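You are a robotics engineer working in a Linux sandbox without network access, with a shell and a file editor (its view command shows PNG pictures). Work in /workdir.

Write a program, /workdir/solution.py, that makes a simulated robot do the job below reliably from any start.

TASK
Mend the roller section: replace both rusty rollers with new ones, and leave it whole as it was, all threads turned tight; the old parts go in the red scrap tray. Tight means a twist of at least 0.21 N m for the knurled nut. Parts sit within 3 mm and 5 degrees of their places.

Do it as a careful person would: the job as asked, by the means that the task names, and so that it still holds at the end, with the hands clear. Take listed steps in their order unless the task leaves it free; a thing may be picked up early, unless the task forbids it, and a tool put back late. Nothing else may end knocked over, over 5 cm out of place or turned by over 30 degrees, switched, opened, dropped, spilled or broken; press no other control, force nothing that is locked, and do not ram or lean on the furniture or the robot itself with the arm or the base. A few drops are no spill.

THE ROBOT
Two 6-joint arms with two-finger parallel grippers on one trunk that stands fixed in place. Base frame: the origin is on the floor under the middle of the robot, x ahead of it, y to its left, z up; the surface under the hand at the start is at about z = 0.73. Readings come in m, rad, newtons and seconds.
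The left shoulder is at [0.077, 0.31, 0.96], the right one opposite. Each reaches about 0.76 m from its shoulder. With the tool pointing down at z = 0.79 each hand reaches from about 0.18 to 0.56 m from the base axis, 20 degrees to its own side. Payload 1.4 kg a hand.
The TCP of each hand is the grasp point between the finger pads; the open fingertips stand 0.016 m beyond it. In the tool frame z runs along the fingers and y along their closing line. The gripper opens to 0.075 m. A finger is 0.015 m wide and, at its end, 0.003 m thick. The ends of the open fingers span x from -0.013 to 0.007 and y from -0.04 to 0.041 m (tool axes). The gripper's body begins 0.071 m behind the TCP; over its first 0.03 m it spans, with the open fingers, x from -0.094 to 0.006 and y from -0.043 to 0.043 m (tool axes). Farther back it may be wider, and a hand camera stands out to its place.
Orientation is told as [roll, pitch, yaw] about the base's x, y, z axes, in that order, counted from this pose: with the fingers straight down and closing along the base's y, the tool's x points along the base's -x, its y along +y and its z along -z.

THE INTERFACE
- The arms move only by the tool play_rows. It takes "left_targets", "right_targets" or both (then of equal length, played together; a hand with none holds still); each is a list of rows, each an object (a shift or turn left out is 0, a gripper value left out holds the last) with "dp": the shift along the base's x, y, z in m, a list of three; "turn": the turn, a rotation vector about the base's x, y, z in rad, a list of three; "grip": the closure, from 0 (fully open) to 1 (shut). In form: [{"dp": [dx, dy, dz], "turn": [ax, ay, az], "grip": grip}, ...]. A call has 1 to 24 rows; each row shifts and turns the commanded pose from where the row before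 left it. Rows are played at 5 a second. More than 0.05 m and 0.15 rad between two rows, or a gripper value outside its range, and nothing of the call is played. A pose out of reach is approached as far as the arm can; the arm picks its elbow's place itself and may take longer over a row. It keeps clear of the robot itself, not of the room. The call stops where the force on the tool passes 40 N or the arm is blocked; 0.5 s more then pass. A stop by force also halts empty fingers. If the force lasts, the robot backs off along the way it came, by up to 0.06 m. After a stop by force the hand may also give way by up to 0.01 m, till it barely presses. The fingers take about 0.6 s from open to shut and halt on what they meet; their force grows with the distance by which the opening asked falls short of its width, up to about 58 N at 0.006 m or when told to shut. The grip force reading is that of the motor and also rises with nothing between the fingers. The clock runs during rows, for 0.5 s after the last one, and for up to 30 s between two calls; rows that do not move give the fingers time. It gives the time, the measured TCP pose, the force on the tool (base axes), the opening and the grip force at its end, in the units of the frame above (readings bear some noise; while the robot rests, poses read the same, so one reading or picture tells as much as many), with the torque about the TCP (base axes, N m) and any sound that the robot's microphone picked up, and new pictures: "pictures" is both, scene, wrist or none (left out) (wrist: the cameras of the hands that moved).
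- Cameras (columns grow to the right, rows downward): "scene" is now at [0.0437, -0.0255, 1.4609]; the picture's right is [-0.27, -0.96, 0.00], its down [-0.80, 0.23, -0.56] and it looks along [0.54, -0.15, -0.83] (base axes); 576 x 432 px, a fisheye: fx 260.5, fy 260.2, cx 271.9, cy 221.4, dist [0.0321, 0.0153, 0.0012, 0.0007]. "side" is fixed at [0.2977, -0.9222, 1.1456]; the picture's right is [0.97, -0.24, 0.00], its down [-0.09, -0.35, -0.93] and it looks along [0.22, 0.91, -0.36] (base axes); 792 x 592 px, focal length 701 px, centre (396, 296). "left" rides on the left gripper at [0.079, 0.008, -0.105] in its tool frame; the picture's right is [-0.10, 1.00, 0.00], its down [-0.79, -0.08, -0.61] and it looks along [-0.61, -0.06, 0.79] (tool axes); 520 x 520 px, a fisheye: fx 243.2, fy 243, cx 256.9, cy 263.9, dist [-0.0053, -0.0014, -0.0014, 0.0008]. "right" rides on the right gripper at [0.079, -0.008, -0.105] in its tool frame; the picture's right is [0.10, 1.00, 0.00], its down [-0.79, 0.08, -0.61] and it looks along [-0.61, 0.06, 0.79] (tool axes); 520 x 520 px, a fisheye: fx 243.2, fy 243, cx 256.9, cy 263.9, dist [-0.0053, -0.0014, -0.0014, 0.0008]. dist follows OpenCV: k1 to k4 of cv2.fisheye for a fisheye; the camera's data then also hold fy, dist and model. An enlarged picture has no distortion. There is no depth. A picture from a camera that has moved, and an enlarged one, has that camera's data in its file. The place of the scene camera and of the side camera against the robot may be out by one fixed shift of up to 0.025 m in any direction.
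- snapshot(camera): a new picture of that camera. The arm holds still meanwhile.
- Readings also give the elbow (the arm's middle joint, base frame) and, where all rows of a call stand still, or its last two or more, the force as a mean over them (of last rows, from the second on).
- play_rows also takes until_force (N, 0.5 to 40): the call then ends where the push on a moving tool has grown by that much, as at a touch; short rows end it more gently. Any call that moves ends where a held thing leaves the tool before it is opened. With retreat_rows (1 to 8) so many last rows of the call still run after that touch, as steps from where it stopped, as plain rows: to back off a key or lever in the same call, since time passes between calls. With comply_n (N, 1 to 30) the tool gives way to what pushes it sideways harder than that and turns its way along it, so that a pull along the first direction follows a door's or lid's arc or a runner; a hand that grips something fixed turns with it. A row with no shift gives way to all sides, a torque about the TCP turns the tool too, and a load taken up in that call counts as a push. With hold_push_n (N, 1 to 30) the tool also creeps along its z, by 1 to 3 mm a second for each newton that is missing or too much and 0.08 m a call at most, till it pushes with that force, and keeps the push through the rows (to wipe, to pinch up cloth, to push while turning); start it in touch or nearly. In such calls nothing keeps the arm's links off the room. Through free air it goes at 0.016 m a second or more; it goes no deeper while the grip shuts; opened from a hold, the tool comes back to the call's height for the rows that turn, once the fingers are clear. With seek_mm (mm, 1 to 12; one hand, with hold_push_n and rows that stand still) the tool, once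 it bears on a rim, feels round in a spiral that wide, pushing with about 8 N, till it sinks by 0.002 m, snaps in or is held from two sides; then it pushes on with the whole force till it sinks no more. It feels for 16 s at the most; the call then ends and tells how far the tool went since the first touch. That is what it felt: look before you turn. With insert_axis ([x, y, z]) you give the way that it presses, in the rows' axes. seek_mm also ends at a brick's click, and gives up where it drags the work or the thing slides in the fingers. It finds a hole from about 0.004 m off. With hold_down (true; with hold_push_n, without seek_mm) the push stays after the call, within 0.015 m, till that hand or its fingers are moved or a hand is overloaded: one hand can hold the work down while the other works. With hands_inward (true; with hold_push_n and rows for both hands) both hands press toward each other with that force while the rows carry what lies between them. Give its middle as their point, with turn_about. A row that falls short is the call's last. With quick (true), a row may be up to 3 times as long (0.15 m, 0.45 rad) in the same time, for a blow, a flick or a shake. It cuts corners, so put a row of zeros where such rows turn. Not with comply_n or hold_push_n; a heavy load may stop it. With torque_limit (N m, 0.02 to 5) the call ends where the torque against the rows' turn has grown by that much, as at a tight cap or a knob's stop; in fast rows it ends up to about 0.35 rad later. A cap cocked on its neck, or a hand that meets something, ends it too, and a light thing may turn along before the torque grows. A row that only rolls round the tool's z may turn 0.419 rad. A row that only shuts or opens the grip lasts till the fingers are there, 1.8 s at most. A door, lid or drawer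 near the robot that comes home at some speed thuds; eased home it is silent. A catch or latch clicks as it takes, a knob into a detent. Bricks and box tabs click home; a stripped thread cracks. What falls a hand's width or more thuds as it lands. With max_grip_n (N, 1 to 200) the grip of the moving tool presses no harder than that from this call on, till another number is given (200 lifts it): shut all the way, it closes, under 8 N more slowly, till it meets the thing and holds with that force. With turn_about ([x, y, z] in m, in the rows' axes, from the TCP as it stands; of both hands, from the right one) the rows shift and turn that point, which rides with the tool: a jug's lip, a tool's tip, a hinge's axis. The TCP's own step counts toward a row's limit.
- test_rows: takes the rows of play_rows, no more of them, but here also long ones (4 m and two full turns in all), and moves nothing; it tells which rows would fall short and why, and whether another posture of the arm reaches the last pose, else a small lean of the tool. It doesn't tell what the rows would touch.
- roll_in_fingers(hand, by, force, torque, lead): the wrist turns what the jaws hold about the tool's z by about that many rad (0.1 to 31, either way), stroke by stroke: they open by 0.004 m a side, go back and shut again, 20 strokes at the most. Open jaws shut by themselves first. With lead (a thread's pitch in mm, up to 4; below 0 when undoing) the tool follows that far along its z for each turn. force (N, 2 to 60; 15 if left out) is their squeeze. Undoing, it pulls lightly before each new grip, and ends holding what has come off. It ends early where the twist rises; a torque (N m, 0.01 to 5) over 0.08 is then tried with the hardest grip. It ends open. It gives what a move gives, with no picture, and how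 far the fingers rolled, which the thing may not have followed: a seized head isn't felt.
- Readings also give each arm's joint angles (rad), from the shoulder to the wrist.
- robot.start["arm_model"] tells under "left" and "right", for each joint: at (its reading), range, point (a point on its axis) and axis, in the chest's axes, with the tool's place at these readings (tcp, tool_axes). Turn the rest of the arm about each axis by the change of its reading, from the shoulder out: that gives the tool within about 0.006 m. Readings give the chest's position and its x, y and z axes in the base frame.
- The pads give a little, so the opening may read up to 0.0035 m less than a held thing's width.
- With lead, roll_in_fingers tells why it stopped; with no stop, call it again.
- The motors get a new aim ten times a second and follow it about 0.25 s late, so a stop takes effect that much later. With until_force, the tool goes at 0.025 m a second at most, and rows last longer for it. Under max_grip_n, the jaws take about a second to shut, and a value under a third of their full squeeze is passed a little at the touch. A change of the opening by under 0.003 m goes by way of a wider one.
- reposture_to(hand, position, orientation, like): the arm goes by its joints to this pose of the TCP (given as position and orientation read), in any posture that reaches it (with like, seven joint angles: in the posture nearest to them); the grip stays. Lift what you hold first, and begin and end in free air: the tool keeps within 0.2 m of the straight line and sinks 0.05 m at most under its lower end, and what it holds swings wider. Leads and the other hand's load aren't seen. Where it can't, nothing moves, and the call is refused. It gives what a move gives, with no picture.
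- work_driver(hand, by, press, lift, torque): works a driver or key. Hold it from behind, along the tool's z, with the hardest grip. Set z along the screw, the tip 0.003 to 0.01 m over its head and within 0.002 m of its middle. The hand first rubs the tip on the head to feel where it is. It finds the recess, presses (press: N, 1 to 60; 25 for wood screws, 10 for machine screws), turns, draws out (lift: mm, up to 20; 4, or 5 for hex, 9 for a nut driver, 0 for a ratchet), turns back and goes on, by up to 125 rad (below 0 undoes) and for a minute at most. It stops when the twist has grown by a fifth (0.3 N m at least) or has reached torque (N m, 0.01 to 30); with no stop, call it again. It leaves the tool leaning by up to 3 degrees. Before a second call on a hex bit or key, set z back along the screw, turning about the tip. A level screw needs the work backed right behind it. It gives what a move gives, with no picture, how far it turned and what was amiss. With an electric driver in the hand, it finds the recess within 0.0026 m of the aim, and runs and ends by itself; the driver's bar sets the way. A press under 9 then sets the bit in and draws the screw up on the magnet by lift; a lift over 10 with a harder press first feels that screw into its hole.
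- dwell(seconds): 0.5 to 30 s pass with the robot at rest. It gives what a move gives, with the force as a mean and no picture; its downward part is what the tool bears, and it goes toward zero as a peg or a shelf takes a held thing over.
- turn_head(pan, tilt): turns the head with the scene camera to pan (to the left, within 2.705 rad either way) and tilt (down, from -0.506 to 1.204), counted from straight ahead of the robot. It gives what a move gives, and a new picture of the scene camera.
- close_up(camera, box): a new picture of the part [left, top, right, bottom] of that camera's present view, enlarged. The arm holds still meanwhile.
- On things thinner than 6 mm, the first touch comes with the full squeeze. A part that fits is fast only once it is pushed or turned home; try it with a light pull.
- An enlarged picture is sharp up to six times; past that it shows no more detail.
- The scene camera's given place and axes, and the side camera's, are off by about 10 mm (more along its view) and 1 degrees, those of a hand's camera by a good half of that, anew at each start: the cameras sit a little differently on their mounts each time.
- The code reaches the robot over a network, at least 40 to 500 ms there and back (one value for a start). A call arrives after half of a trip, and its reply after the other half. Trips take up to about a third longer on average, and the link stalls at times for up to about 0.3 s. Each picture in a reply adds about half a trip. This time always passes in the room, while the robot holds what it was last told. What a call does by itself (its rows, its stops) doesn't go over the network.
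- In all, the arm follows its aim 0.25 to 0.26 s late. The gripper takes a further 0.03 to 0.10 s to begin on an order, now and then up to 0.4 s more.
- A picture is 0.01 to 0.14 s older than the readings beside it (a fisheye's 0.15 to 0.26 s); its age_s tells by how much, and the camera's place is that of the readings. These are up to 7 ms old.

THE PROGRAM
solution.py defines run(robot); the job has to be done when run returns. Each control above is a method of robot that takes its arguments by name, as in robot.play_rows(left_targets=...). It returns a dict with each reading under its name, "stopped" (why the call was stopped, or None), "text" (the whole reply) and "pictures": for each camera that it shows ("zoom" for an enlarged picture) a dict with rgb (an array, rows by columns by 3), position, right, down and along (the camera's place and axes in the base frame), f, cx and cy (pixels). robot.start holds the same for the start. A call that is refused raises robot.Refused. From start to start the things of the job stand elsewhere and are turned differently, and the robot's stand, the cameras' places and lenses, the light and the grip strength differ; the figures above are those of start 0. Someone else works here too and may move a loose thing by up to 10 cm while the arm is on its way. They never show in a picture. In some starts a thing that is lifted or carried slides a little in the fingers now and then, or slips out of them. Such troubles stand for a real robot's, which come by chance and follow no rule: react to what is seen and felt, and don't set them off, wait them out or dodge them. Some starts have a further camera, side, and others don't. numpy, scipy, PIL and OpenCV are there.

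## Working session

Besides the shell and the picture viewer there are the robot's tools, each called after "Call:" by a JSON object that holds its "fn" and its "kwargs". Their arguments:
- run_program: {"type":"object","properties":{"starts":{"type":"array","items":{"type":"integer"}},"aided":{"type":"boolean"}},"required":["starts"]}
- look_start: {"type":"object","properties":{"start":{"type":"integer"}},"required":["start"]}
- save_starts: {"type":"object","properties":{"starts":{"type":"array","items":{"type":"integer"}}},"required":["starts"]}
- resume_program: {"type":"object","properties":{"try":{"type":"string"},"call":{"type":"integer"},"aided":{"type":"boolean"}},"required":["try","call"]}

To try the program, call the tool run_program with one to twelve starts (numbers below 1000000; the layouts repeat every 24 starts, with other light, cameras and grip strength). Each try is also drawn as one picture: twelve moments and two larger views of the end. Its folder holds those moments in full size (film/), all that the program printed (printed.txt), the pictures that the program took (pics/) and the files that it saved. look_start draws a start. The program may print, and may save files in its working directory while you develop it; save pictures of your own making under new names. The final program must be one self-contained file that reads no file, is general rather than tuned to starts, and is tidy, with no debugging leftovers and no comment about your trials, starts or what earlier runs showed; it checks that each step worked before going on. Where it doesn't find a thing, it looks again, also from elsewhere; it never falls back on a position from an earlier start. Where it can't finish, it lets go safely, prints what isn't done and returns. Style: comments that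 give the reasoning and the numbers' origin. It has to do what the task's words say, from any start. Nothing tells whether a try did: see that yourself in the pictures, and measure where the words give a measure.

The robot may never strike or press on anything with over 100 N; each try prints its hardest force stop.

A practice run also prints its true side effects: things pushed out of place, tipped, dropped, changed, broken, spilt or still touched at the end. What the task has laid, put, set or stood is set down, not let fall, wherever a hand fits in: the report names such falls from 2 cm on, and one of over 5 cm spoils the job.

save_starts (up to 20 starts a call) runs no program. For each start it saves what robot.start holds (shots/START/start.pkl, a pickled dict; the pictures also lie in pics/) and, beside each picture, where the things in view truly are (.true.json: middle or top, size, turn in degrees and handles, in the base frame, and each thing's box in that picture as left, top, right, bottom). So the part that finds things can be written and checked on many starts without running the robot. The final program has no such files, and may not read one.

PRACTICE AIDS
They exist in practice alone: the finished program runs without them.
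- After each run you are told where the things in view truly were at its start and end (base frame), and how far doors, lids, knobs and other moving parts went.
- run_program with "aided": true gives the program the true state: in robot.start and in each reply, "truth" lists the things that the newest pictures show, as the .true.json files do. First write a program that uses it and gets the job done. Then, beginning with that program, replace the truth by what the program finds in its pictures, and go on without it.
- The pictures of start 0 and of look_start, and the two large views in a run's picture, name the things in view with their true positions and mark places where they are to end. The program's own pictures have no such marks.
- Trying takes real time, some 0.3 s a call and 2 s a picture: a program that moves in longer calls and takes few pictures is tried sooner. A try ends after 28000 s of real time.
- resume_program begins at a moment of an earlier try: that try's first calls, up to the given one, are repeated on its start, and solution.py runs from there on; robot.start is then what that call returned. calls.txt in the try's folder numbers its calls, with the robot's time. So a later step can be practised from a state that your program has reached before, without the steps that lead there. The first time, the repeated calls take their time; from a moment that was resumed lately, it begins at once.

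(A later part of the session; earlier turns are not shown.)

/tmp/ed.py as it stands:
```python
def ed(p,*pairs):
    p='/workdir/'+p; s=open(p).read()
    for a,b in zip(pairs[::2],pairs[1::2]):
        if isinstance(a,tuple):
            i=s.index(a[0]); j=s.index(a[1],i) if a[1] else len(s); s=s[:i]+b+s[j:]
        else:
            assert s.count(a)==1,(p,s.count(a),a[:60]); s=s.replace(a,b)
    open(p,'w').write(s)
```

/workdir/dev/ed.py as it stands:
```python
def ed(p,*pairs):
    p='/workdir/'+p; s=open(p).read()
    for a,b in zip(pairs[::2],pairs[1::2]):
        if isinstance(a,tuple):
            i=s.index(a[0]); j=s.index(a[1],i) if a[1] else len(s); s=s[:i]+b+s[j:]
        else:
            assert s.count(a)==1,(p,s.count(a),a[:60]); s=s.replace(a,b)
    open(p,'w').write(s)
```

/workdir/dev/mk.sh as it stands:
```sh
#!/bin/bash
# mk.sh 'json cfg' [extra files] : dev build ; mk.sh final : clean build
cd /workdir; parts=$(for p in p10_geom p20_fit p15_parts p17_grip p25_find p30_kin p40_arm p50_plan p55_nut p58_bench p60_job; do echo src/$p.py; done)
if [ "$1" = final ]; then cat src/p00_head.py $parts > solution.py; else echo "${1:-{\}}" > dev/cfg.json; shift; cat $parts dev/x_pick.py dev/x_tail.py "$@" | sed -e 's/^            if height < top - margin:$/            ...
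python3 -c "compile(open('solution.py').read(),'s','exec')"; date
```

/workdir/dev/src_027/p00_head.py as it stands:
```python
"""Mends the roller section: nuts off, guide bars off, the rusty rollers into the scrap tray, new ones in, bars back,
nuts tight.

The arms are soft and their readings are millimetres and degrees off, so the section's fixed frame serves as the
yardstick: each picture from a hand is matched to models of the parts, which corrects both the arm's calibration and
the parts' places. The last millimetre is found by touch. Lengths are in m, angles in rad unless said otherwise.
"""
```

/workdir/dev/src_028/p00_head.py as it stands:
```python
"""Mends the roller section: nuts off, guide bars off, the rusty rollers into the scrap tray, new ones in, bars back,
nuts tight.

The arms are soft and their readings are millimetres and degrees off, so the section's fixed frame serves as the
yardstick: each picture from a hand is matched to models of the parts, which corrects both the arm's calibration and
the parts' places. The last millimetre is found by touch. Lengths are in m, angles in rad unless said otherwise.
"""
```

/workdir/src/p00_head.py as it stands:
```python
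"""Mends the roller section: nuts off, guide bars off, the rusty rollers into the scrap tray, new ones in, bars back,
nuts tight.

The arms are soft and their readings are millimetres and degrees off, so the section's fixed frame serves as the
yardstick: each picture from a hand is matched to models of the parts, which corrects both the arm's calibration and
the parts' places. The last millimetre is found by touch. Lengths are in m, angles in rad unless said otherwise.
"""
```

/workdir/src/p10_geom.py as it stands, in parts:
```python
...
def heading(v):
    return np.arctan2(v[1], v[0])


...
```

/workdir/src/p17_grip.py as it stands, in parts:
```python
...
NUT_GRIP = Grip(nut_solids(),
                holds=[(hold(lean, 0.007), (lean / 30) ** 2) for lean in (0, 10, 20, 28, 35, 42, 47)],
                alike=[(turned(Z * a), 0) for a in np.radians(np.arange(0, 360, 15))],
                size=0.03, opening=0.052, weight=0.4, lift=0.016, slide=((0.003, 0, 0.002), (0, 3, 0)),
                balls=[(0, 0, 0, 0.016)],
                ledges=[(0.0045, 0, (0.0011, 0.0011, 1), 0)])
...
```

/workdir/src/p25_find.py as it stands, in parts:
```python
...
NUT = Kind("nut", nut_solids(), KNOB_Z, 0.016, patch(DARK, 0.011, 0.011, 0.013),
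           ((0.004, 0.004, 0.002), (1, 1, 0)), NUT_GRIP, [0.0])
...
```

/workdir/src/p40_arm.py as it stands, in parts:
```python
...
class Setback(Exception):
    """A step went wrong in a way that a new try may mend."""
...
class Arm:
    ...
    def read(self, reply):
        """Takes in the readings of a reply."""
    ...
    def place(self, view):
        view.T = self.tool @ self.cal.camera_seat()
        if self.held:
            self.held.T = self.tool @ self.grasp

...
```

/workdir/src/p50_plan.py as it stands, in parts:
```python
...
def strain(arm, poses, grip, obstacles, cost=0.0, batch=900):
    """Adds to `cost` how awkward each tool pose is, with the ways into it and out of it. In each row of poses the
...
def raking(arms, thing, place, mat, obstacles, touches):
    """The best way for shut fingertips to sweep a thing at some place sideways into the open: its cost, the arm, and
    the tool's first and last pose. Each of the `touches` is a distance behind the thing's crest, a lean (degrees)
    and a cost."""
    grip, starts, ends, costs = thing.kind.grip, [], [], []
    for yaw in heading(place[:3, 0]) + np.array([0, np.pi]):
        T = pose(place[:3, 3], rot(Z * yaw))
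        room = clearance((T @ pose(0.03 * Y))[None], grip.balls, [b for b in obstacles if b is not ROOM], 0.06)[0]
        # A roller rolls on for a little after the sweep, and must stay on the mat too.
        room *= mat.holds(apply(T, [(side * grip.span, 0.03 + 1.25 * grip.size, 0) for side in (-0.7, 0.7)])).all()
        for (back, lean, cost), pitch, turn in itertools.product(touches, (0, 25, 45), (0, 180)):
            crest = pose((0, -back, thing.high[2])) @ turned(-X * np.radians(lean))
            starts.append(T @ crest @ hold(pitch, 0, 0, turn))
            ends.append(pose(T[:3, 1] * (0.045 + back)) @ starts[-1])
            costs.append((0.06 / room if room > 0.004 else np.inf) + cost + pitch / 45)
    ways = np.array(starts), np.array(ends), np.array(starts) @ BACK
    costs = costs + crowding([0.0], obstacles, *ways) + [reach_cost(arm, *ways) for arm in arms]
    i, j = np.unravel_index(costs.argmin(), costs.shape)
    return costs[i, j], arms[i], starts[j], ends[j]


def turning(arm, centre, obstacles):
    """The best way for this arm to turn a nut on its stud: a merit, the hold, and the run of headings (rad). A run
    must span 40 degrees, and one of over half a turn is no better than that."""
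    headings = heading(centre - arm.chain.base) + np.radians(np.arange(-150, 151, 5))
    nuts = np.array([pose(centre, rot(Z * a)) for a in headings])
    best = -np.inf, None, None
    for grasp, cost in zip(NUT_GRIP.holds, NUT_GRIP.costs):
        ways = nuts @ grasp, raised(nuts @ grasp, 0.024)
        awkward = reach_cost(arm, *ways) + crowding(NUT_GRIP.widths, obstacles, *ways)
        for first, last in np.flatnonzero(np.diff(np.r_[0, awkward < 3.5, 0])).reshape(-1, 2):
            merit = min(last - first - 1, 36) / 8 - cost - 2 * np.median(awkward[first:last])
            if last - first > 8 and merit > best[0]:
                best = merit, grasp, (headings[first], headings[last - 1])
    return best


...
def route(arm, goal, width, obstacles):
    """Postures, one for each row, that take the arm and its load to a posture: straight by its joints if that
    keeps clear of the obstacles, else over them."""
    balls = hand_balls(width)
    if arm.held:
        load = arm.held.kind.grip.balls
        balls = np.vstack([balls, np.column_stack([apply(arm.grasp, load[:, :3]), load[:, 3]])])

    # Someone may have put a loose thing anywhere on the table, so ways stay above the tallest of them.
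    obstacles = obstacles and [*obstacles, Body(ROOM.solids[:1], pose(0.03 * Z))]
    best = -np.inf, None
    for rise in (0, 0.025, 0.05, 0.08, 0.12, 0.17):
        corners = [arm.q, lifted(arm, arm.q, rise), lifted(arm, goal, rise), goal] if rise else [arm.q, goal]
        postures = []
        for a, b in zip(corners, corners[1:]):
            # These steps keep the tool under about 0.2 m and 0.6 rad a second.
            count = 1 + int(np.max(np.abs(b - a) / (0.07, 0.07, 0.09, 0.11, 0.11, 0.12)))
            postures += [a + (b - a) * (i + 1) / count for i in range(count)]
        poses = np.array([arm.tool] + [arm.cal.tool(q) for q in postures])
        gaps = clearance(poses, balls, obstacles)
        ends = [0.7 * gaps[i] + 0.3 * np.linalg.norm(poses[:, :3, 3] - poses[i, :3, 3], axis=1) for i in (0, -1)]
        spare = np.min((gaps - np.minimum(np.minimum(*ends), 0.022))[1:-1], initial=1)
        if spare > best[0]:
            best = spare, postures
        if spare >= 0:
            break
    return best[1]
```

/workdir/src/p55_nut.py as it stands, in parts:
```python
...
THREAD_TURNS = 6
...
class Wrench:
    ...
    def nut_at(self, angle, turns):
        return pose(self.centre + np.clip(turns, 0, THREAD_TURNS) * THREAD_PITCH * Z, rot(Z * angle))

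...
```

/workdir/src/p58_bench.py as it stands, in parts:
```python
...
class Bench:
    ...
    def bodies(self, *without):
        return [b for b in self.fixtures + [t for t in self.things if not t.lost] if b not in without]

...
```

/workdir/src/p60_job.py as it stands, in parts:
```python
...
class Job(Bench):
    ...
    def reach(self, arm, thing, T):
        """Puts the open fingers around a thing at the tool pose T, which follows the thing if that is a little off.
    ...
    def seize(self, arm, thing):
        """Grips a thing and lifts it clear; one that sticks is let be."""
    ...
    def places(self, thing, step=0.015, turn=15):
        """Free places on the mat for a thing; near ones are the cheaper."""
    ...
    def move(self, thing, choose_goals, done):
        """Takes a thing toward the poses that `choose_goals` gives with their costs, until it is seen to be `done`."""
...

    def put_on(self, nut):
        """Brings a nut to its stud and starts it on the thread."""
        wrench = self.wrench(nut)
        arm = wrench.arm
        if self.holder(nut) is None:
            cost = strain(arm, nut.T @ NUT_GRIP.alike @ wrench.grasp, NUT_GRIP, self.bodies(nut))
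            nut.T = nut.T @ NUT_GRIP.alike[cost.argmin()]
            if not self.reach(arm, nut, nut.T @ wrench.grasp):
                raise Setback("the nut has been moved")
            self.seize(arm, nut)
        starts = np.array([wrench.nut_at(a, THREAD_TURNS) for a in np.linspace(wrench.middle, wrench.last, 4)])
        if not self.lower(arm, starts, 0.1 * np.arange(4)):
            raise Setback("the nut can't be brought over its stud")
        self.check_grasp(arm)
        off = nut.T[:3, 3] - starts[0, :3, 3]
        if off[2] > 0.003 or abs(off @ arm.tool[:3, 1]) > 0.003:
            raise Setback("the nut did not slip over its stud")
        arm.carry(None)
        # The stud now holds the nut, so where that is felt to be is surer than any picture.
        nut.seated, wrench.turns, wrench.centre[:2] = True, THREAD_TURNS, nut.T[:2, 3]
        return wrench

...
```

```bash
cd /workdir; cat src/p25_find.py
```

```text
# ---- Finding things ----

@functools.lru_cache(6)
def colour_classes(view):
    """For each stuff, how much each pixel looks like it (0 to 1). Colours are taken against the green mat's,
    which cancels the camera's cast and exposure; the bounds are the ranges that the stuffs then cover."""
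    log = np.log(view.rgb + 8)
    image = np.dstack([log[..., 0] - log[..., 1], log[..., 2] - log[..., 1], log.mean(-1)])
    # The mat is the greenest of the greenish colours that cover much of the table in front of the robot.
    zone = np.mgrid[0.15:0.8:0.008, -0.7:0.8:0.008, TABLE_Z:1].reshape(3, -1).T
    pixels = view.project(zone)
    seen = view.sample(pixels[None], image)[0][view.shows(pixels) & ((zone - view.T[:3, 3]) @ view.T[:3, 2] > 0)]
    seen = np.vstack([seen[seen[:, 2] > 4.2], (-0.23, -0.03, 4.9)])
    counts, reds, blues = np.histogram2d(*seen.T[:2], (25, 20), ((-0.54, -0.04), (-0.24, 0.16)))
    counts = cv2.blur(counts, (3, 3))
    peaks = np.argwhere((counts == cv2.dilate(counts, np.ones((5, 5)))) & (counts >= 0.2 * counts.max()))
    i, j = min(peaks, key=sum)
    mat = seen[np.abs(seen[:, :2] - (reds[i] + 0.01, blues[j] + 0.01)).max(1) < 0.05]
    red, blue, light = np.moveaxis(image - np.median(mat, 0).astype(np.float32), -1, 0)

    def within(a, low, high):
        return np.clip(0.5 + np.minimum(a - low, high - a) / 0.05, 0, 1)

    # In strong light the top of a bar is burnt out to white.
    burnt = (view.rgb[..., :2] > np.maximum(0.97 * view.rgb[..., :2].max((0, 1)), 225)).all(-1)
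    return {TABLE: within(red, -0.09, 0.09) * within(blue, -0.09, 0.08),
            YELLOW: np.maximum(within(red, 0.14, 0.47) * within(blue, -9, -0.13), np.float32(0.8) * burnt),
            RUST: within(red, 0.46, 0.8) * within(blue, -0.5, -0.06),
            BLUE: within(red, -9, 0.05) * within(blue, 0.22, 9),
            STEEL: within(red, 0.08, 0.42) * within(blue, -0.15, 0.2) * within(light + 4 * (0.1 - blue), -0.25, 9),
            DARK: within(red, 0.05, 0.34) * within(red + blue, 0.21, 0.65) * within(light, -9, -0.04),
            RED: within(red - 2 * np.clip(-blue, -0.1, 0.1), 0.72, 9) * within(blue, -0.3, 0.3)}


class TopView:
    """A square of the level z as the views show it, later views over earlier ones. Each stuff's map runs from -1
    (not that) to 1, and is 0 where the level is out of sight, behind one of the `known` bodies, or over one
    that may look the same."""

    def __init__(self, views, z, centre, half, known=()):
        self.cell, self.z = max(0.002, half / 160), z
        steps = np.arange(-half, half, self.cell)
        self.points = np.stack(np.broadcast_arrays(centre[0] + steps, centre[1] + steps[:, None], z), -1)
        self.maps = {}
        for view in views:
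            pixels = view.project(self.points)
            seen = view.shows(pixels) & ((self.points - view.T[:3, 3]) @ view.T[:3, 2] > 0.01)
            for stuff, image in colour_classes(view).items():
                self.maps[stuff] = np.where(seen, 2 * view.sample(pixels, image) - 1, self.maps.get(stuff, 0))
        eye = views[0].T[:3, 3]
        depth, shown, _ = (a.reshape(self.points.shape[:2])
                           for a in cast(eye, unit(self.points.reshape(-1, 3) - eye), known))
        behind = depth < np.linalg.norm(self.points - eye, axis=-1)
        for stuff, image in self.maps.items():
            hidden = behind | (np.isin(shown, (stuff, MIRROR)) & np.isfinite(depth))
            self.maps[stuff] = np.float32(image * (cv2.dilate(np.uint8(hidden), np.ones((3, 3))) == 0))

    def matches(self, pattern, turns, count):
        """The best few places for a pattern of (stuff, weight, xs, ys) rectangles, as (score, pose)."""
        size = int(max(np.hypot(np.abs(xs).max(), np.abs(ys).max()) for _, _, xs, ys in pattern) / self.cell) + 2
        gx, gy = np.meshgrid(*[np.arange(-size, size + 1) * self.cell] * 2)
        scores = []
        for yaw in turns:
            x, y = gx * np.cos(yaw) + gy * np.sin(yaw), gy * np.cos(yaw) - gx * np.sin(yaw)
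            kernels = {}
            for stuff, weight, xs, ys in pattern:
                inside = (x >= min(xs)) & (x <= max(xs)) & (y >= min(ys)) & (y <= max(ys))
                kernels[stuff] = kernels.get(stuff, 0) + weight * inside / max(inside.sum(), 1)
            scores.append(sum(cv2.filter2D(self.maps[stuff], -1, kernel, borderType=cv2.BORDER_CONSTANT)
                              for stuff, kernel in kernels.items()))
        score, best = np.max(scores, 0), np.argmax(scores, 0)
        found = []
        for _ in range(count):
            i = np.unravel_index(score.argmax(), score.shape)
            T = pose(self.points[i], rot(Z * turns[best[i]]))
            found.append((score[i], T))
            score[np.all(np.abs(apply(inv(T), self.points)[..., :2]) < (0.6 * size * self.cell, 0.03), -1)] = -9
        return found


def patch(stuff, x, y, gap):
    """A rectangle of one stuff with half sizes x and y, and other stuff around it from `gap` on."""
    return [(stuff, 0.5, (-x, x), (-y, y))] + [
        part for s in (-1, 1) for part in ((stuff, -0.18, (-x, x), (s * (y + gap), s * (y + gap + 0.012))),
                                           (stuff, -0.07, (s * (x + gap), s * (x + gap + 0.02)), (-y, y)))]


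# From above, the section is two yellow strips with some rust between them, and the leaflet a notch in the mat.
HALF_TURN = np.radians(np.arange(0, 180, 4))
FRAME_PATTERN = [(RUST, 0.3, (-0.07, 0.07), (-0.125, 0.125))] + [
    part for u in (-RAIL_U, RAIL_U) for part in ((YELLOW, 0.5, (u - 0.008, u + 0.008), (-0.16, 0.16)),
                                                 (YELLOW, -0.1, (u - 0.01, u + 0.01), (0.165, 0.2)),
                                                 (YELLOW, -0.1, (u - 0.01, u + 0.01), (-0.2, -0.165)))]
LEAFLET_PATTERN = [(TABLE, -0.4, (0, 0.03), (-0.21, 0.21)), (TABLE, 0.3, (-0.025, 0), (-0.21, 0.21)),
                   (TABLE, 0.15, (0, 0.03), (0.22, 0.26)), (TABLE, 0.15, (0, 0.03), (-0.26, -0.22))]


class Kind:
    """A sort of thing: its solids, its origin's height when it lies on the table, the level and pattern by which
    a top view shows it, how far (m, degrees; in its own axes) it may be from such a match, and how it is held or
    by how much its `bed` raises what lies in it."""

    def __init__(self, name, solids, rest, level, pattern, doubt, grip=None, turns=HALF_TURN, bed=0.0):
        self.name, self.solids, self.rest, self.level = name, solids, rest, level
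        self.pattern, self.doubt, self.grip, self.turns, self.bed = pattern, doubt, grip, turns, bed


# How far (m, degrees) a part may be from its believed pose: a nut on its stud and a bar on its rail have only their
# play, while a part that lies on others may slope.
ON_STUD = (0.0006, 0.0006, 0.003), (0.5, 0.5, 0)
ON_RAIL = (0.0007, 0.0007, 0.002), (1, 1, 0.5)
ASLANT = (0.008, 0.005, 0.008), (0, 5, 3)
ROLLER_DOUBT = (0.007, 0.004, 0.005), (0, 3, 3)
NEW_ROLLER_PATTERN = patch(STEEL, 0.076, 0.015, 0.009) + [(BLUE, -0.4, (-0.06, 0.06), (-0.015, 0.015))] + [
    (BLUE, 0.2, (s * 0.072, s * 0.098), (-0.018, 0.018)) for s in (-1, 1)]
NUT = Kind("nut", nut_solids(), KNOB_Z, 0.016, patch(DARK, 0.011, 0.011, 0.013),
           ((0.004, 0.004, 0.002), (1, 1, 0)), NUT_GRIP, [0.0])
BAR = Kind("bar", bar_solids(), BAR_HEIGHT / 2, 0.014, patch(YELLOW, 0.158, 0.008, 0.012),
           ((0.007, 0.004, 0.002), (0.5, 0.5, 2)), BAR_GRIP)
OLD_ROLLER = Kind("rusty roller", roller_solids(True), 0.02, 0.024, patch(RUST, 0.078, 0.018, 0.006), ROLLER_DOUBT,
                  ROLLER_GRIP)
NEW_ROLLER = Kind("new roller", roller_solids(False), 0.02, 0.026, NEW_ROLLER_PATTERN, ROLLER_DOUBT, ROLLER_GRIP)
TRAY = Kind("scrap tray", tray_solids(), 0, 0.025, patch(RED, 0.123, 0.078, 0.012),
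            ((0.008, 0.008, 0.0005), (0.3, 0.3, 3)), bed=0.003)
CRADLE = Kind("cradle", cradle_solids(), 0, 0.014, patch(DARK, 0.07, 0.075, 0.008),
              ((0.007, 0.007, 0.002), (0.5, 0.5, 4)), bed=0.008)


class Thing(Body):
    """A loose thing. It is `seated` while it is a part of the section, `lost` while its place is unknown, and
    `handled` once fingers have been around it; a part's `home` is its pose in the whole section."""

    def __init__(self, kind, T, seated=False, lost=False):
        super().__init__(kind.solids, T)
        self.kind, self.seated, self.lost, self.handled, self.home = kind, seated, lost, False, None


def showing(view, thing, others):
    """Of 400 places within a thing's bounds, the pixels at which the view should show its main stuff."""
    points = apply(thing.T, thing.low + np.random.default_rng(0).random((400, 3)) * (thing.high - thing.low))
    pixels = view.project(points)
    _, stuff, owner = cast(view.T[:3, 3], unit(points - view.T[:3, 3]), [thing, *others])
    return pixels[(owner == 0) & (stuff == thing.solids[0].stuff) & view.shows(pixels)]


def colour_share(view, thing, others):
    """The share of what the view should show of a thing that has its main colour; 0 if it shows too little."""
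    pixels = showing(view, thing, others)
    return view.sample(pixels[None], colour_classes(view)[thing.solids[0].stuff]).mean() if len(pixels) > 25 else 0.0


def refine(view, thing, others, doubt=None):
    """The thing's pose fitted to the view near where it is believed to be, and the share of its edges found
    there, which is 0 if it isn't there. The usual prior also allows for some error in the camera's place."""
    root = spread(*doubt, thing.T) if doubt else np.hstack([spread(*thing.kind.doubt, thing.T),
                                                            spread((0.003, 0.003, 0.0005), 0)[:, :3]])
    motion, share, _ = fit(view, [thing], others, thing.T[:3, 3], root)
    if thing.kind is BAR and share < 0.7 and thing.T[2, 3] < TABLE_Z + BAR_HEIGHT:
        # A bar on the mat may have been tipped over.
        tipped = Body(BAR.solids if thing.solids is BAR_ON_SIDE else BAR_ON_SIDE, thing.T)
        other = fit(view, [tipped], others, thing.T[:3, 3], root)
        if other[1] > share + 0.15:
            motion, share, _ = other
    T = motion @ thing.T
    # Gleam can spoil a thing's colour and a like background its edges, so either may make up for the other.
    return T, share if share > 0.35 and share + 0.7 * colour_share(view, thing.at(T), others) > 0.8 else 0.0


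def rest_height(kind, T, beneath):
    """The height of a loose thing at the place T, where it may lie in one of the things `beneath`."""
    beds = [b.kind.bed for b in beneath if np.all(np.abs(apply(inv(b.T), T[:3, 3])[:2]) < b.high[:2] - 0.01)]
    return TABLE_Z + kind.rest + max(beds, default=0) * (kind.grip is not None)


def can_lie(kind, T, known, beneath):
    """Whether a part could rest so: its axis passes through nothing thicker than a stud, and something is close
    under each of its halves."""
    if kind.grip is None:
        return True
    spine, balls = np.outer(np.linspace(-1, 1, 80), (kind.grip.span, 0, 0, 0)), kind.grip.balls
    sunk = (pose(-0.008 * Z) @ T)[None]
    return clearance(T[None], spine, known)[0] > -0.0045 and all(
        clearance(sunk, balls[side * balls[:, 0] >= 0], [ROOM, *known, *beneath])[0] < 0 for side in (-1, 1))


def candidates(views, kind, lift, known, beneath, centre, half, mat):
    """Where the views show the colours of a thing that lies `lift` above the mat, as (score, pose, the best view)."""
    top = TopView(views, TABLE_Z + kind.level + lift, centre, half, known)
    twins = [body for body in known if getattr(body, "kind", None) is kind]
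    for score, T in top.matches(kind.pattern, kind.turns, 4):
        seeing = [view for view in views if view.shows(view.project(T[:3, 3]), 5)]
        T[2, 3] = rest_height(kind, T, beneath) + lift
        if score < 0.2 or not seeing or not (mat.holds(T[:3, 3]) or kind is TRAY):
            continue
        if any(np.linalg.norm(twin.T[:2, 3] - T[:2, 3]) < 0.02 for twin in twins):
            continue
        if lift and clearance(T[None], kind.grip.balls, known + beneath)[0] > 0.015:
            continue
        view = max(seeing, key=lambda v: v.f[0] * v.shows(v.project(apply(T, kind.solids[0].corners))).mean())
        # What bears a long thing also hides where its ends are.
        for slide in (0, -0.035, 0.035) if lift and kind is not NUT else (0,):
            yield score, T @ pose(slide * X), view


def hunt(views, thing, known, beneath, centre, half, mat):
    """Where the views show such a thing on the mat around a place, apart from the `known` bodies and maybe on
    those `beneath`, and the share of its edges found; None unless a candidate's edges bear it out or its colours
    are beyond doubt. A part that may have slipped from a hand can also lie aslant on the rails or the rollers."""
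    # The colours' score and the edges' share each run up to 1; the lifts are the heights of a rail and of a bar.
    kind, best = thing.kind, (0.92, None, 0.0)
    for lift in (0, 0.033, 0.06) if thing.handled else (0,):
        for score, T, view in candidates(views, kind, lift, known, beneath, centre, half, mat):
            fitted, share = refine(view, Thing(kind, T), known + beneath, ASLANT if lift else None)
            if share and lift:
                fitted, share = refine(view, Thing(kind, fitted), known + beneath, ASLANT)
            if share:
                # The distance is the least sure part of a fit, and nothing sinks into what it lies on.
                ray = fitted[:3, 3] - view.T[:3, 3]
                T = pose(ray * max(0, T[2, 3] - lift - fitted[2, 3]) / ray[2]) @ fitted
            if score + share > best[0] and (share > 0.6 or not lift) and can_lie(kind, T, known, beneath):
                best = score + share, T, share
        if best[2] > 0.7:
            break
    return best[1:]


class Mat:
    """The green mat that the work lies on: its outline, and how far each place on it is from unknown things."""

    def __init__(self, views, centre, half, section):
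        self.views, self.centre, self.half = views, centre, half
        top = TopView(views, TABLE_Z, centre, half)
        self.cell, self.points = top.cell, top.points
        green = cv2.morphologyEx((top.maps[TABLE] > 0).astype(np.uint8), cv2.MORPH_OPEN, np.ones((3, 3)))
        _, labels, stats, _ = cv2.connectedComponentsWithStats(green)
        # The things on the mat may cut it into pieces, so all but the crumbs count that reach to near the section;
        # what lies farther off may be the floor.
        areas = stats[:, cv2.CC_STAT_AREA]
        near = np.unique(labels[(labels > 0) & (np.linalg.norm(self.points - section, axis=-1) < 0.35)])
        pieces = near[areas[near] > 0.04 * areas[near].max()] if len(near) else [0]
        self.hull = ConvexHull(self.points[np.isin(labels, pieces)][:, :2]).equations
        self.survey([])

    def holds(self, points):
        return (points[..., :2] @ self.hull[:, :2].T + self.hull[:, 2]).max(-1) < 0

    def survey(self, known):
        """What `known` bodies hide counts as free, since they are kept clear of by their own shapes."""
        seen = TopView(self.views, TABLE_Z, self.centre, self.half, known).maps[TABLE]
        free = cv2.morphologyEx(np.uint8(seen >= 0), cv2.MORPH_CLOSE, np.ones((4, 4))) * self.holds(self.points)
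        self.space = cv2.distanceTransform(free.astype(np.uint8), cv2.DIST_L2, 5) * self.cell

    def room(self, points):
        """How far these points are from the mat's edge and from unknown things on it."""
        cells = np.round((points[..., :2] - self.points[0, 0, :2]) / self.cell).astype(int).clip(0, len(self.space) - 1)
        return self.space[cells[..., 1], cells[..., 0]]
```

```bash
cd /workdir; ls runs | awk -F_ '{print $1}' | uniq -c | tr '\n' ';'; echo; cat dev/s.sh; for r in runs/0{2[0-9],3[0-9]}_*; do [ -f $r/out.txt ] && awk -v r=$r '/STEP/{s=$4" "$5" "$6" "$7} /left the|leaves the|slipped/{print r, s, substr($0,1,90)}' $r/out.txt; done | head -50
```

```text
      1 003;      1 004;      1 005;      1 006;      1 007;      2 008;     12 009;      4 010;      3 011;      4 012;      1 013;      1 014;      4 015;      1 016;      2 017;      2 018;      2 019;      2 020;      4 021;      2 022;     12 023;      6 024;      5 025;      4 026;     12 027;     12 028;     12 029;      7 030;      6 031;     12 032;     12 033;      2 034;
#!/bin/bash
# setbacks of a batch
for r in /workdir/runs/$1_*; do echo "== ${r##*start}: $(awk '/STEP/{s=$4} /SETBACK|CHANGE|GIVEUP|Traceback/{n=substr($1,2); $1="";$2=""; t=substr($0,3,70); sub(/SETBACK (the )?/,"",t); if($3=="CHANGE")t="CHANGE "$4; t=substr(t,1,42); if(t==l)printf "+"; else printf " | s%s@%s %s",s,n,t; l=t}' $r/out.txt)"; done
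runs/022_start10 10 park bar cpu [158 475]    ! stopped in row 11 (left hand): the held thing left the tool; the commanded 
runs/022_start10 10 park bar cpu [158 475] SETBACK stopped in row 11 (left hand): the held thing left the tool; the command
runs/024_start28 8 park   [134 496]    ! stopped in row 9 (right hand): the held thing left the tool; the commanded 
runs/024_start28 8 park   [134 496] SETBACK stopped in row 9 (right hand): the held thing left the tool; the command
runs/024_start28 8 park   [146 550]    ! stopped in row 11 (right hand): the held thing left the tool; the commanded
runs/024_start28 8 park   [146 550] SETBACK stopped in row 11 (right hand): the held thing left the tool; the comman
runs/024_start28 8 park   [163 616]    ! stopped in row 8 (right hand): the held thing left the tool; the commanded 
runs/024_start28 8 park   [163 616] SETBACK stopped in row 8 (right hand): the held thing left the tool; the command
runs/024_start28 8 park   [201 795]    ! stopped in row 10 (right hand): the held thing left the tool; the commanded
runs/024_start28 8 park   [201 795] SETBACK stopped in row 10 (right hand): the held thing left the tool; the comman
runs/024_start28 8 park   [212 849]    ! stopped in row 11 (right hand): the held thing left the tool; the commanded
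runs/024_start28 8 park   [212 849] SETBACK stopped in row 11 (right hand): the held thing left the tool; the comman
runs/024_start28 8 park   [227 913]    ! stopped in row 11 (right hand): the held thing left the tool; the commanded
runs/024_start28 8 park   [227 913] SETBACK stopped in row 11 (right hand): the held thing left the tool; the comman
runs/024_start28 8 park   [227 913] GIVEUP take the nuts off stopped in row 11 (right hand): the held thing left the
runs/024_start52 8 park   [184 769]    ! stopped in row 11 (right hand): the held thing left the tool; the commanded
runs/024_start52 8 park   [184 769] SETBACK stopped in row 11 (right hand): the held thing left the tool; the comman
runs/025_start28 8 park   [161 621]    ! stopped in row 10 (right hand): the held thing left the tool; the commanded
runs/025_start28 8 park   [161 621] SETBACK stopped in row 10 (right hand): the held thing left the tool; the comman
runs/025_start28 8 park   [175 683]    ! stopped in row 7 (right hand): the held thing left the tool; the commanded 
runs/025_start28 8 park   [175 683] SETBACK stopped in row 7 (right hand): the held thing left the tool; the command
runs/025_start28 8 park   [200 795]    ! stopped in row 7 (right hand): the held thing left the tool; the commanded 
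runs/025_start28 8 park   [200 795] SETBACK stopped in row 7 (right hand): the held thing left the tool; the command
runs/025_start28 8 park   [215 860]    ! stopped in row 10 (right hand): the held thing left the tool; the commanded
runs/025_start28 8 park   [215 860] SETBACK stopped in row 10 (right hand): the held thing left the tool; the comman
runs/025_start28 8 park   [233 928]    ! stopped in row 9 (right hand): the held thing left the tool; the commanded 
runs/025_start28 8 park   [233 928] SETBACK stopped in row 9 (right hand): the held thing left the tool; the command
runs/025_start28 8 park   [233 928] GIVEUP take the nuts off stopped in row 9 (right hand): the held thing left the 
runs/025_start52 8 park   [143 503]    ! stopped in row 9 (right hand): the held thing left the tool; the commanded 
runs/025_start52 8 park   [143 503] SETBACK stopped in row 9 (right hand): the held thing left the tool; the command
runs/025_start52 8 park   [166 602]    ! stopped in row 10 (right hand): the held thing left the tool; the commanded
runs/025_start52 8 park   [166 602] SETBACK stopped in row 10 (right hand): the held thing left the tool; the comman
runs/025_start52 8 park   [201 762]    ! stopped in row 11 (right hand): the held thing left the tool; the commanded
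runs/025_start52 8 park   [201 762] SETBACK stopped in row 11 (right hand): the held thing left the tool; the comman
runs/026_start28 8 trials   [178 565]    ! stopped in row 8 (right hand): the held thing left the tool; the commanded 
runs/026_start28 8 trials   [178 565] SETBACK stopped in row 8 (right hand): the held thing left the tool; the command
runs/026_start28 8 trials   [220 655]    ! stopped in row 5 (right hand): the held thing left the tool; the commanded 
runs/026_start28 8 trials   [220 655] SETBACK stopped in row 5 (right hand): the held thing left the tool; the command
runs/027_start50 9 park bar cpu [163 538]    ! stopped in row 13 (right hand): the held thing left the tool; the commanded
runs/027_start50 9 park bar cpu [163 538] SETBACK stopped in row 13 (right hand): the held thing left the tool; the comman
runs/027_start57 9 park bar cpu [177 612]    ! stopped in row 9 (left hand): the held thing left the tool; the commanded p
runs/027_start57 9 park bar cpu [177 612] SETBACK stopped in row 9 (left hand): the held thing left the tool; the commande
runs/027_start57 16 seat bar cpu [347 1082]    ! stopped in row 12 (left hand): the held thing left the tool; the commanded
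runs/027_start57 16 seat bar cpu [347 1082] SETBACK stopped in row 12 (left hand): the held thing left the tool; the comman
runs/027_start70 13 seat new roller [264 886]    ! stopped in row 1 (left hand): the held thing left the tool; the commanded p
runs/027_start70 13 seat new roller [264 886] SETBACK stopped in row 1 (left hand): the held thing left the tool; the commande
runs/027_start70 14 seat new roller [309 1000]    ! stopped in row 5 (left hand): the held thing left the tool; the commanded 
runs/027_start70 14 seat new roller [309 1000] SETBACK stopped in row 5 (left hand): the held thing left the tool; the command
runs/028_start28 8 trial   [140 514]    ! stopped in row 3 (right hand): the held thing left the tool; the commanded 
runs/028_start28 8 trial   [140 514] SETBACK stopped in row 3 (right hand): the held thing left the tool; the command
```

```bash
cd /workdir; for r in runs/0{1[0-9],2[0-9],3[0-9]}_*; do [ -f $r/out.txt ] && awk -v r=$r '/STEP/{s=$5} /SETBACK/{ if (s=="take_off"||s=="screw_on") {$1="";$2=""; print r, s, substr($0,1,70)}}' $r/out.txt; done | sed 's/row [0-9]*//' | uniq -c | tail -50; echo; for r in runs/0{1[0-9],2[0-9],3[0-9]}_*; do [ -f $r/out.txt ] && grep -h "STEP" $r/out.txt | awk '{print $5}' ; done | sort | uniq -c
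```

```text
      1 runs/012_start0 take_off   SETBACK stopped in  (right hand): the arm was blocked; the com
      8 runs/012_start0 take_off   SETBACK stopped in  (right hand): the arm was blocked; the comm
      1 runs/012_start10 take_off   SETBACK the nut is not as it was
      2 runs/012_start4 take_off   SETBACK the nut is not where it was
     10 runs/015_start0 take_off   SETBACK the nut did not go down into its place
      1 runs/015_start1 take_off   SETBACK the nut is not as it was
      1 runs/015_start1 screw_on   SETBACK the nut is not where it was
      5 runs/015_start1 screw_on   SETBACK the nut did not go down into its place
      1 runs/015_start1 screw_on   SETBACK the nut did not slip over its stud
      1 runs/015_start1 screw_on   SETBACK the fingers lost the nut
      1 runs/015_start1 screw_on   SETBACK the nut is not where it was
      1 runs/015_start1 screw_on   SETBACK the fingers did not get around the nut
      3 runs/015_start10 take_off   SETBACK the nut did not go down into its place
      1 runs/015_start10 take_off   SETBACK the nut is not as it was
      1 runs/015_start10 screw_on   SETBACK the left arm fell short
      1 runs/015_start10 screw_on   SETBACK the fingers lost the nut
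      1 runs/015_start10 screw_on   SETBACK stopped in  (left hand): the arm was blocked (hand on 
      1 runs/015_start10 screw_on   SETBACK the left arm fell short
      2 runs/015_start10 screw_on   SETBACK the fingers did not get around the nut
      1 runs/015_start10 screw_on   SETBACK the fingers lost the nut
      2 runs/015_start10 screw_on   SETBACK the fingers did not get around the nut
      1 runs/015_start10 screw_on   SETBACK the fingers lost the nut
      8 runs/015_start4 take_off   SETBACK the nut is not where it was
      1 runs/021_start10 take_off   SETBACK the nut is not as it was
      1 runs/023_start26 take_off   SETBACK stopped in  (right hand): the force on the tool passed 
      1 runs/023_start28 take_off   SETBACK the nut is not where it was
      1 runs/023_start35 take_off   SETBACK stopped in  (right hand): the arm was blocked (hand on
      1 runs/023_start39 take_off   SETBACK the nut is not where it was
      1 runs/023_start46 take_off   SETBACK the nut does not show in the fingers as it should
      2 runs/027_start59 screw_on   SETBACK the fingers lost the nut
      2 runs/027_start59 screw_on   SETBACK the nut is not where it was
      1 runs/027_start70 take_off   SETBACK the nut does not show in the fingers as it should
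      1 runs/028_start58 take_off   SETBACK injected slip
      2 runs/028_start59 take_off   SETBACK the fingers lost the nut
      1 runs/028_start70 take_off   SETBACK injected slip
      2 runs/028_start72 screw_on   SETBACK injected slip
      1 runs/032_start240 take_off   SETBACK stopped in  (right hand): the force on the tool passed 
      1 runs/032_start244 take_off   SETBACK the nut is not where it was
      2 runs/032_start244 screw_on   SETBACK the nut has been moved
      1 runs/032_start245 screw_on   SETBACK the nut has been moved
      1 runs/032_start247 screw_on   SETBACK the nut has been moved
      1 runs/034_start250 take_off   SETBACK stopped in  (left hand): the held thing left the tool;

      7 <lambda>
    232 calibrate
      6 drop
     25 far
     25 nut
    147 park
      6 pins
    115 reserve
      7 roller
    102 scrap
     67 screw_on
    311 search
    218 seat
     64 stow
    112 survey
    119 take_off
    134 tip
      6 tipdrop
     23 trial
      2 trials
      6 unscrew
     18 x
```

```bash
cd /workdir; cp -r src dev/src_034; python3 - <<'EOF'
exec(open('/workdir/dev/ed.py').read())
ed('src/p50_plan.py',
'''    best = -np.inf, None
    for rise in (0, 0.025''','''    best = np.inf, None
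    for rise in (0, 0.025''',
'''        spare = np.min((gaps - np.minimum(np.minimum(*ends), 0.022))[1:-1], initial=1)
        if spare > best[0]:
            best = spare, postures
        if spare >= 0:
            break
''','''        lack = np.maximum(np.minimum(np.minimum(*ends), 0.022) - gaps, 0)[1:-1]
        # A load that slips falls the harder from a high way, so that has to gain some room to be taken.
        cost = np.sum(lack ** 2) + 0.001 * rise
        if cost < best[0]:
            best = cost, postures
        if not lack.any():
            break
''',
'''    for yaw in heading(place[:3, 0]) + np.array([0, np.pi]):''',
'''    for yaw in heading(place[:3, 0]) + np.radians(np.arange(0, 360, 30 if thing.kind is NUT else 180)):''')
ed('src/p60_job.py',
('''    def put_on(self, nut):''','''        starts = np.array([wrench.nut_at(a, THREAD_TURNS)'''),
'''    def fetch(self, nut, wrench):
        """Takes a nut with the hold that is to turn it. One that lies where that hold doesn't fit, or is held in
        another way, is first laid in the open."""
        def holds(poses):
            return strain(wrench.arm, poses[:, None] @ NUT_GRIP.alike @ wrench.grasp, NUT_GRIP, self.bodies(nut), batch=6)

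        def goals(thing):
            poses, costs = self.places(thing, 0.03)
            return poses, costs + holds(poses).min(1)

        self.move(nut, goals, lambda thing: np.isfinite(holds(thing.T[None]).min()))
        nut.T = nut.T @ NUT_GRIP.alike[holds(nut.T[None]).argmin()]
        if not self.reach(wrench.arm, nut, nut.T @ wrench.grasp):
            raise Setback("the nut has been moved")
        self.seize(wrench.arm, nut)

    def put_on(self, nut):
        """Brings a nut to its stud and starts it on the thread."""
        wrench = self.wrench(nut)
        arm = wrench.arm
        if arm.held is not nut or np.linalg.norm(arm.grasp[:3, 2] - wrench.grasp[2, :3]) > 0.15:
            self.fetch(nut, wrench)
''')
EOF
cat dev/mock.py; cat dev/e13.py | head -40
```

```text
# kinematic stand-in for the robot, to test the planning only
exec(open('/workdir/dev/dw.py').read())
class Mock:
    class Refused(Exception): pass
    def __init__(s,k):
        s.start=pickle.load(open(f'/workdir/shots/{k%24}/start.pkl','rb')); s.t=0; s.job=None; s.state={}; s.low=[]; s.calls=0
    def play_rows(s,quick=False,max_grip_n=0,**k):
        n='left' if 'left_targets' in k else 'right'; arm=[a for a in s.job.arms if a.name==n][0]; rows=k[n+'_targets']; c=arm.chain
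        T,w=s.state.get(n,(c.forward(c.at)[0],0.075)); Ts=[]; rep={'stopped':None}
        for r in rows:
            T=moved(T,np.r_[r['dp'],r['turn']]); Ts.append(T)
            if 'grip' in r: w=0.075*(1-r['grip'])
        s.t+=0.2*len(rows)+0.8; s.calls+=1
        q=c.backward(np.array(Ts))
        if c.room(q).min()<-0.012: print('   LIMIT',c.room(q).min(0))
        near=[t for t in s.job.things if t.kind.grip and not t.lost and clearance(T[None],np.array([[-0.003,0,0.012,0]]),[t])[0]<0.004]
        if arm.held: near=[arm.held]
        if near: w=max(w,near[0].kind.grip.size-0.001)
        g=clearance(np.array(Ts),hand_balls(w),s.job.bodies(*near)).min()
        if g<-0.0015: print('   HAND TOUCH %.1f'%(g*1e3),s.tag)
        s.state[n]=T,w; e=Rotation.from_matrix(T[:3,:3]@DOWN).as_euler('xyz')
        rep.update({n+'_position':T[:3,3],n+'_orientation':e,n+'_joint angles':np.insert(q[-1],2,0),n+'_grip_width':w})
        s.rep={**getattr(s,'rep',s.start),**rep}
        return s.rep
    def dwell(s,seconds): s.t+=seconds; s.calls+=1; return s.rep
class MJob(Job):
    def survey(s):
        w=s.w; F=w['F']
        if F[:2,0]@F[:2,3]<0: F=F@turned(Z*np.pi)
        s.frame=Body(frame_solids(),F); s.fixtures.append(s.frame)
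        lf=w['leaflet']
        if lf is None or lf[:2,0]@F[:2,0]<0 or True: lf=F@pose(s.lf[:2]+(0,),rot(Z*np.radians(s.lf[2])))
        s.fixtures.append(Body(leaflet_solids(),lf))
        s.things=[Thing(OLD_ROLLER if i%2 else NEW_ROLLER,F@x,True) for i,x in enumerate(ROLLER_SEATS)]+[Thing(k,F@x,True) for k,xs in ((BAR,BAR_SEATS),(NUT,NUT_SEATS)) for x in xs]
        s.things+=[Thing(TRAY,w['tray']),Thing(CRADLE,w['cradle'])]+[Thing(NEW_ROLLER,T) for T in w['spares']]
        for t in s.things: t.home=t.T if t.seated else None
        s.spares=s.things[-2:]
        m=Mat.__new__(Mat); m.cell=0.7/160; st=np.arange(-0.7,0.7,m.cell); m.points=np.stack(np.broadcast_arrays(0.45+st,0.08+st[:,None],TABLE_Z),-1)
        L=apply(inv(F),m.points); free=(L[...,0]>-0.25)&(L[...,0]<0.3)&(L[...,1]>-0.55)&(L[...,1]<0.55)
        m.space=cv2.distanceTransform(free.astype(np.uint8),cv2.DIST_L2,5)*m.cell; s.mat=m
        for a in s.arms: s.stow(a)
    def look(s,arm,mount=False):
        arm.cal.arrive(arm.q); s.robot.t+=0.5; s.pics+=1
        class V: placed=True
        return V
    def locate(s,v,t): pass
    def changes(s,*a): return False
    def lower(s,arm,*a):
        g=Job.lower(s,arm,*a)
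        if g: arm.held.T=raised(arm.held.T,0.002); arm.carry(arm.held)
        return g
    def attempt(s,step,*a):
        try: return step(*a)
        except Setback as e: raise GiveUp(e)
    def check_grasp(s,arm): s.look(arm)
    def plan(s,thing,goals,costs):
        r=Job.plan(s,thing,goals,costs); H=inv(thing.T)@r[1]
        s.note+=' %s[%s off%.0f p%.0f t%.0f%s]'%(thing.kind.name[:3],r[0].name[0],H[0,3]*1e3,np.degrees(np.arcsin(r[1][:3,2]@thing.T[:3,0])),np.degrees(np.arcsin(r[1][2,1])),'' if r[2] is goals else ' VIA')
        return r
    def wrench(s,nut):
        w=Job.wrench(s,nut); s.note+=' turn[%s lean%.0f win%.0f]'%(w.arm.name[0],np.degrees(np.arccos(-w.grasp[2,2])),np.degrees(w.last-w.first)); return w
    def calibrate(s,arm):
        for sw in (0,.9,-.9): s.look_at(s.frame.T[:3,3],sw,arm)
    def recover(s): print('   SETBACK',sys.exc_info()[1],s.robot.tag); Job.recover(s)
def feel_in(arm,goal): return goal,goal
_co=Wrench.comes_off
Wrench.comes_off=lambda s: s.turns>6.2 and _co(s)
_st=Wrench.stroke
def _stroke(s,*a,**k):
    _st(s,*a,**k); s.arm.reply[s.arm.name+'_torque']=[0,0,0.5*(s.turns<0)]; return s.turns>0 or 'torque_limit' not in k
Wrench.stroke=_stroke
LF={4:(.183,.005,9),5:(.231,-.095,3),6:(.222,-.028,3),16:(.192,.115,3),18:(.185,-.055,-3),20:(.217,.02,0),21:(.24,-.007,0)}
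def trial(k,jit=0):
    r=Mock(k); j=MJob(r); r.job=j; j.w=true_world(truth_of(k)); j.note=''; j.pics=0
    if k in LF: j.lf=LF[k]
    elif j.w['leaflet'] is not None:
        F=j.w['F']; F=F if F[:2,0]@F[:2,3]>0 else F@turned(Z*np.pi); A=inv(F)@j.w['leaflet']; j.lf=(A[0,3],A[1,3],np.degrees(wrap(heading(A[:3,0]),np.pi)))
    else: j.lf=(0.18,0,0)
    for a in j.arms: a.lead[:]=0; a.BAND_GROWTH=a.BAND_GROWTH*0; a.cal.x[:]=0; a.STIFFNESS=a.STIFFNESS*1e6; a.LATE=a.LATE*0
    t=time.time()
    for task,*step in j.steps():
        r.tag=task
        try: j.attempt(*step)
        except GiveUp as e: print('   GIVEUP',task,e); break
        if step[0]==j.scrap: A=inv(j.all_of(TRAY)[0].T)@step[1].T; j.note+='{%.0f,%.0f,%.0f}'%(*A[:2,3]*1e3,np.degrees(wrap(heading(A[:3,0]),np.pi)))
        if step[0]==j.park: A=inv(j.frame.T)@step[1].T; j.note+='(%.0f,%.0f,%.0f)'%(*A[:2,3]*1e3,np.degrees(wrap(heading(A[:3,0]),np.pi)))
    print(k,'robot %.0fs calls %d pics %d cpu %.0fs'%(r.t,r.calls,j.pics,time.time()-t),j.note[:520],flush=True)
if __name__=='__main__':
    for k in map(int,sys.argv[1:]): trial(k)

# trials: a bar on its side; far bar with a force ramp
class Cap(Exception): pass
@hook(Arm,'play')
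def _(f,s,*a):
    if S.n>CFG.get('cap',420): raise Cap()
    return f(s,*a)
CFG=json.load(open('/workdir/dev/cfg.json'))
class I: sq=30
@hook(Arm,'press')
def _(f,s,q): return f(s,I.sq if q==30 else q)
def tr(job,t):
    if S.F is None: return '',None
    c=[x for x in S.truth if x['name']==TN[t.kind.name] and 'centre' in x]
    if not c: return '',None
    x=min(c,key=lambda x:np.linalg.norm(t.T[:3,3]-x['centre'])); return '%s yaw %.1f tilt %s'%((apply(inv(S.F),x['centre'])*1e3).round(1),np.degrees(wrap(np.radians(x['yaw'])-heading(S.F[:3,0]),np.pi)),x.get('tilt')),x.get('tilt')
def pick(job,thing):
    job.search(thing)
    if job.holder(thing): return
    arm,T,stops,costs=job.plan(thing,*job.places(thing))
    if not job.reach(arm,thing,T): raise Setback('moved')
    job.seize(arm,thing)
def extra(job):
    rng=np.random.default_rng(int(abs(job.frame.T[0,3])*1e7)); far=job.frame.T[0,3]>0.52 and abs(job.frame.T[1,3])<0.25
    k=int(far); nut=job.all_of(NUT)[k]; bar=job.all_of(BAR)[k]; n=7
    P('STEP 7 nut'); job.attempt(job.take_off,nut); job.reserved={}
    try:
      for i in range(9):
        n+=1; t0=S.t
        if far:
            I.sq=(30,20,42)[i%3]; P('STEP',n,'far',I.sq); job.attempt(pick,job,bar); P('RESULT pick',I.sq,'setbacks',job.setbacks)
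        else:
            P('STEP',n,'tip'); job.attempt(job.park,bar); bar.solids=BAR_ON_SIDE; job.attempt(pick,job,bar); bar.solids=BAR_ON_SIDE
            job.attempt(job.stand_up,bar); job.attempt(job.search,bar); P('RESULT tipped',tr(job,bar)[0]); t0=S.t
        job.attempt(job.seat,bar); job.look(job.out[0]); P('RESULT seat setbacks',job.setbacks,tr(job,bar)[0],'%.0f s'%(S.t-t0))
    except Cap: pass
```

```bash
cd /workdir; sed -i 's/self.bodies(nut), batch=6)/self.bodies(nut))/' src/p60_job.py; for r in 023_start46 027_start70 034_start250 028_start58 028_start70 028_start72; do echo "== $r"; awk '/STEP/{s=$5} (s=="take_off"||s=="screw_on") && /INJECT|SETBACK|found|GIVEUP/' runs/$r/out.txt | cut -c1-130; done; dev/mk.sh '{}'; timeout 500 python3 dev/mock.py 0 12 2>&1 | cut -c1-300
```

```text
== 023_start46
[161 547] SETBACK the nut does not show in the fingers as it should
== 027_start70
[160 585] SETBACK the nut does not show in the fingers as it should
== 034_start250
[70 234] SETBACK stopped in row 14 (left hand): the held thing left the tool; the commanded pose is now the
[80 252]  found [ 73.7 273.4  14.3 -44.1   0. ] err [-0.2  1.5  4.3] yaw 0.0 tilt(true) 0.0
== 028_start58
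[69 285] INJECT nut [-39.4 201.4  37.2 -27.2   0.8] row 4 of 10
[70 287] SETBACK injected slip
[77 301]  found [-40.8 198.9  14.2 -44.2  -0. ] err [-0.2  0.5  4.2] yaw 0.0 tilt(true) 0.0
== 028_start70
[160 581] INJECT nut [-70.5 226.5  48.3  57.7   1. ] row 15 of 25
[161 583] SETBACK injected slip
[171 614]  found [-71.2 226.3  14.2   0.4  -0. ] err [-0.2  1.3  4.2] yaw 0.0 tilt(true) 0.0
== 028_start72
[352 1143] INJECT nut [-104.9  205.6   81.6    5.7    1.5] row 4 of 35
[353 1145] SETBACK injected slip
[362 1175]  found [-105.7  205.3   14.     0.8   -0. ] err [0.3 0.3 4. ] yaw 0.0 tilt(true) 0.0
[467 1556] INJECT nut [-113.8 -203.    24.2   61.2    0.1] row 1 of 7
[468 1558] SETBACK injected slip
[475 1573]  found [-117.9 -206.4   14.2    0.8   -0. ] err [-0.9 -1.4  4.2] yaw 0.0 tilt(true) 0.0
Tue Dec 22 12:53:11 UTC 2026
0 robot 1242s calls 388 pics 58 cpu 50s  turn[r lean0 win230] turn[r lean35 win120] bar[r off-3 p0 t0](-168,-44,-90) bar[r off-16 p44 t-1](-181,336,-90) rus[r off-4 p15 t0]{-0,27,9} rus[r off18 p15 t12]{13,-27,0} new[l off-27 p15 t0] new[l off-4 p15 t0] bar[r off-16 p44 t-0] bar[r off-3 p0 t0] turn[
12 robot 1210s calls 367 pics 58 cpu 61s  turn[l lean0 win230] turn[l lean28 win110] bar[l off3 p0 t0](-144,-26,-90) bar[l off10 p-32 t0](-196,-39,-90) rus[r off-4 p15 t0]{0,27,9} rus[r off-25 p0 t24]{0,-40,0} new[l off-4 p15 t0] new[l off-3 p0 t0] bar[l off10 p-32 t-0] bar[l off3 p0 t0] turn[l lean
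```

```bash
cd /workdir; dev/mk.sh final; python3 dev/lint.py solution.py; md5sum solution.py; cp solution.py dev/final_035.py; cp -r src dev/src_035
```

```text
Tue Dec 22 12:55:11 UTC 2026
no doc: ['hit', 'outline']
long [] lines 2364
8ccc83cd0bf14703295f879bd1987e0a  solution.py
```

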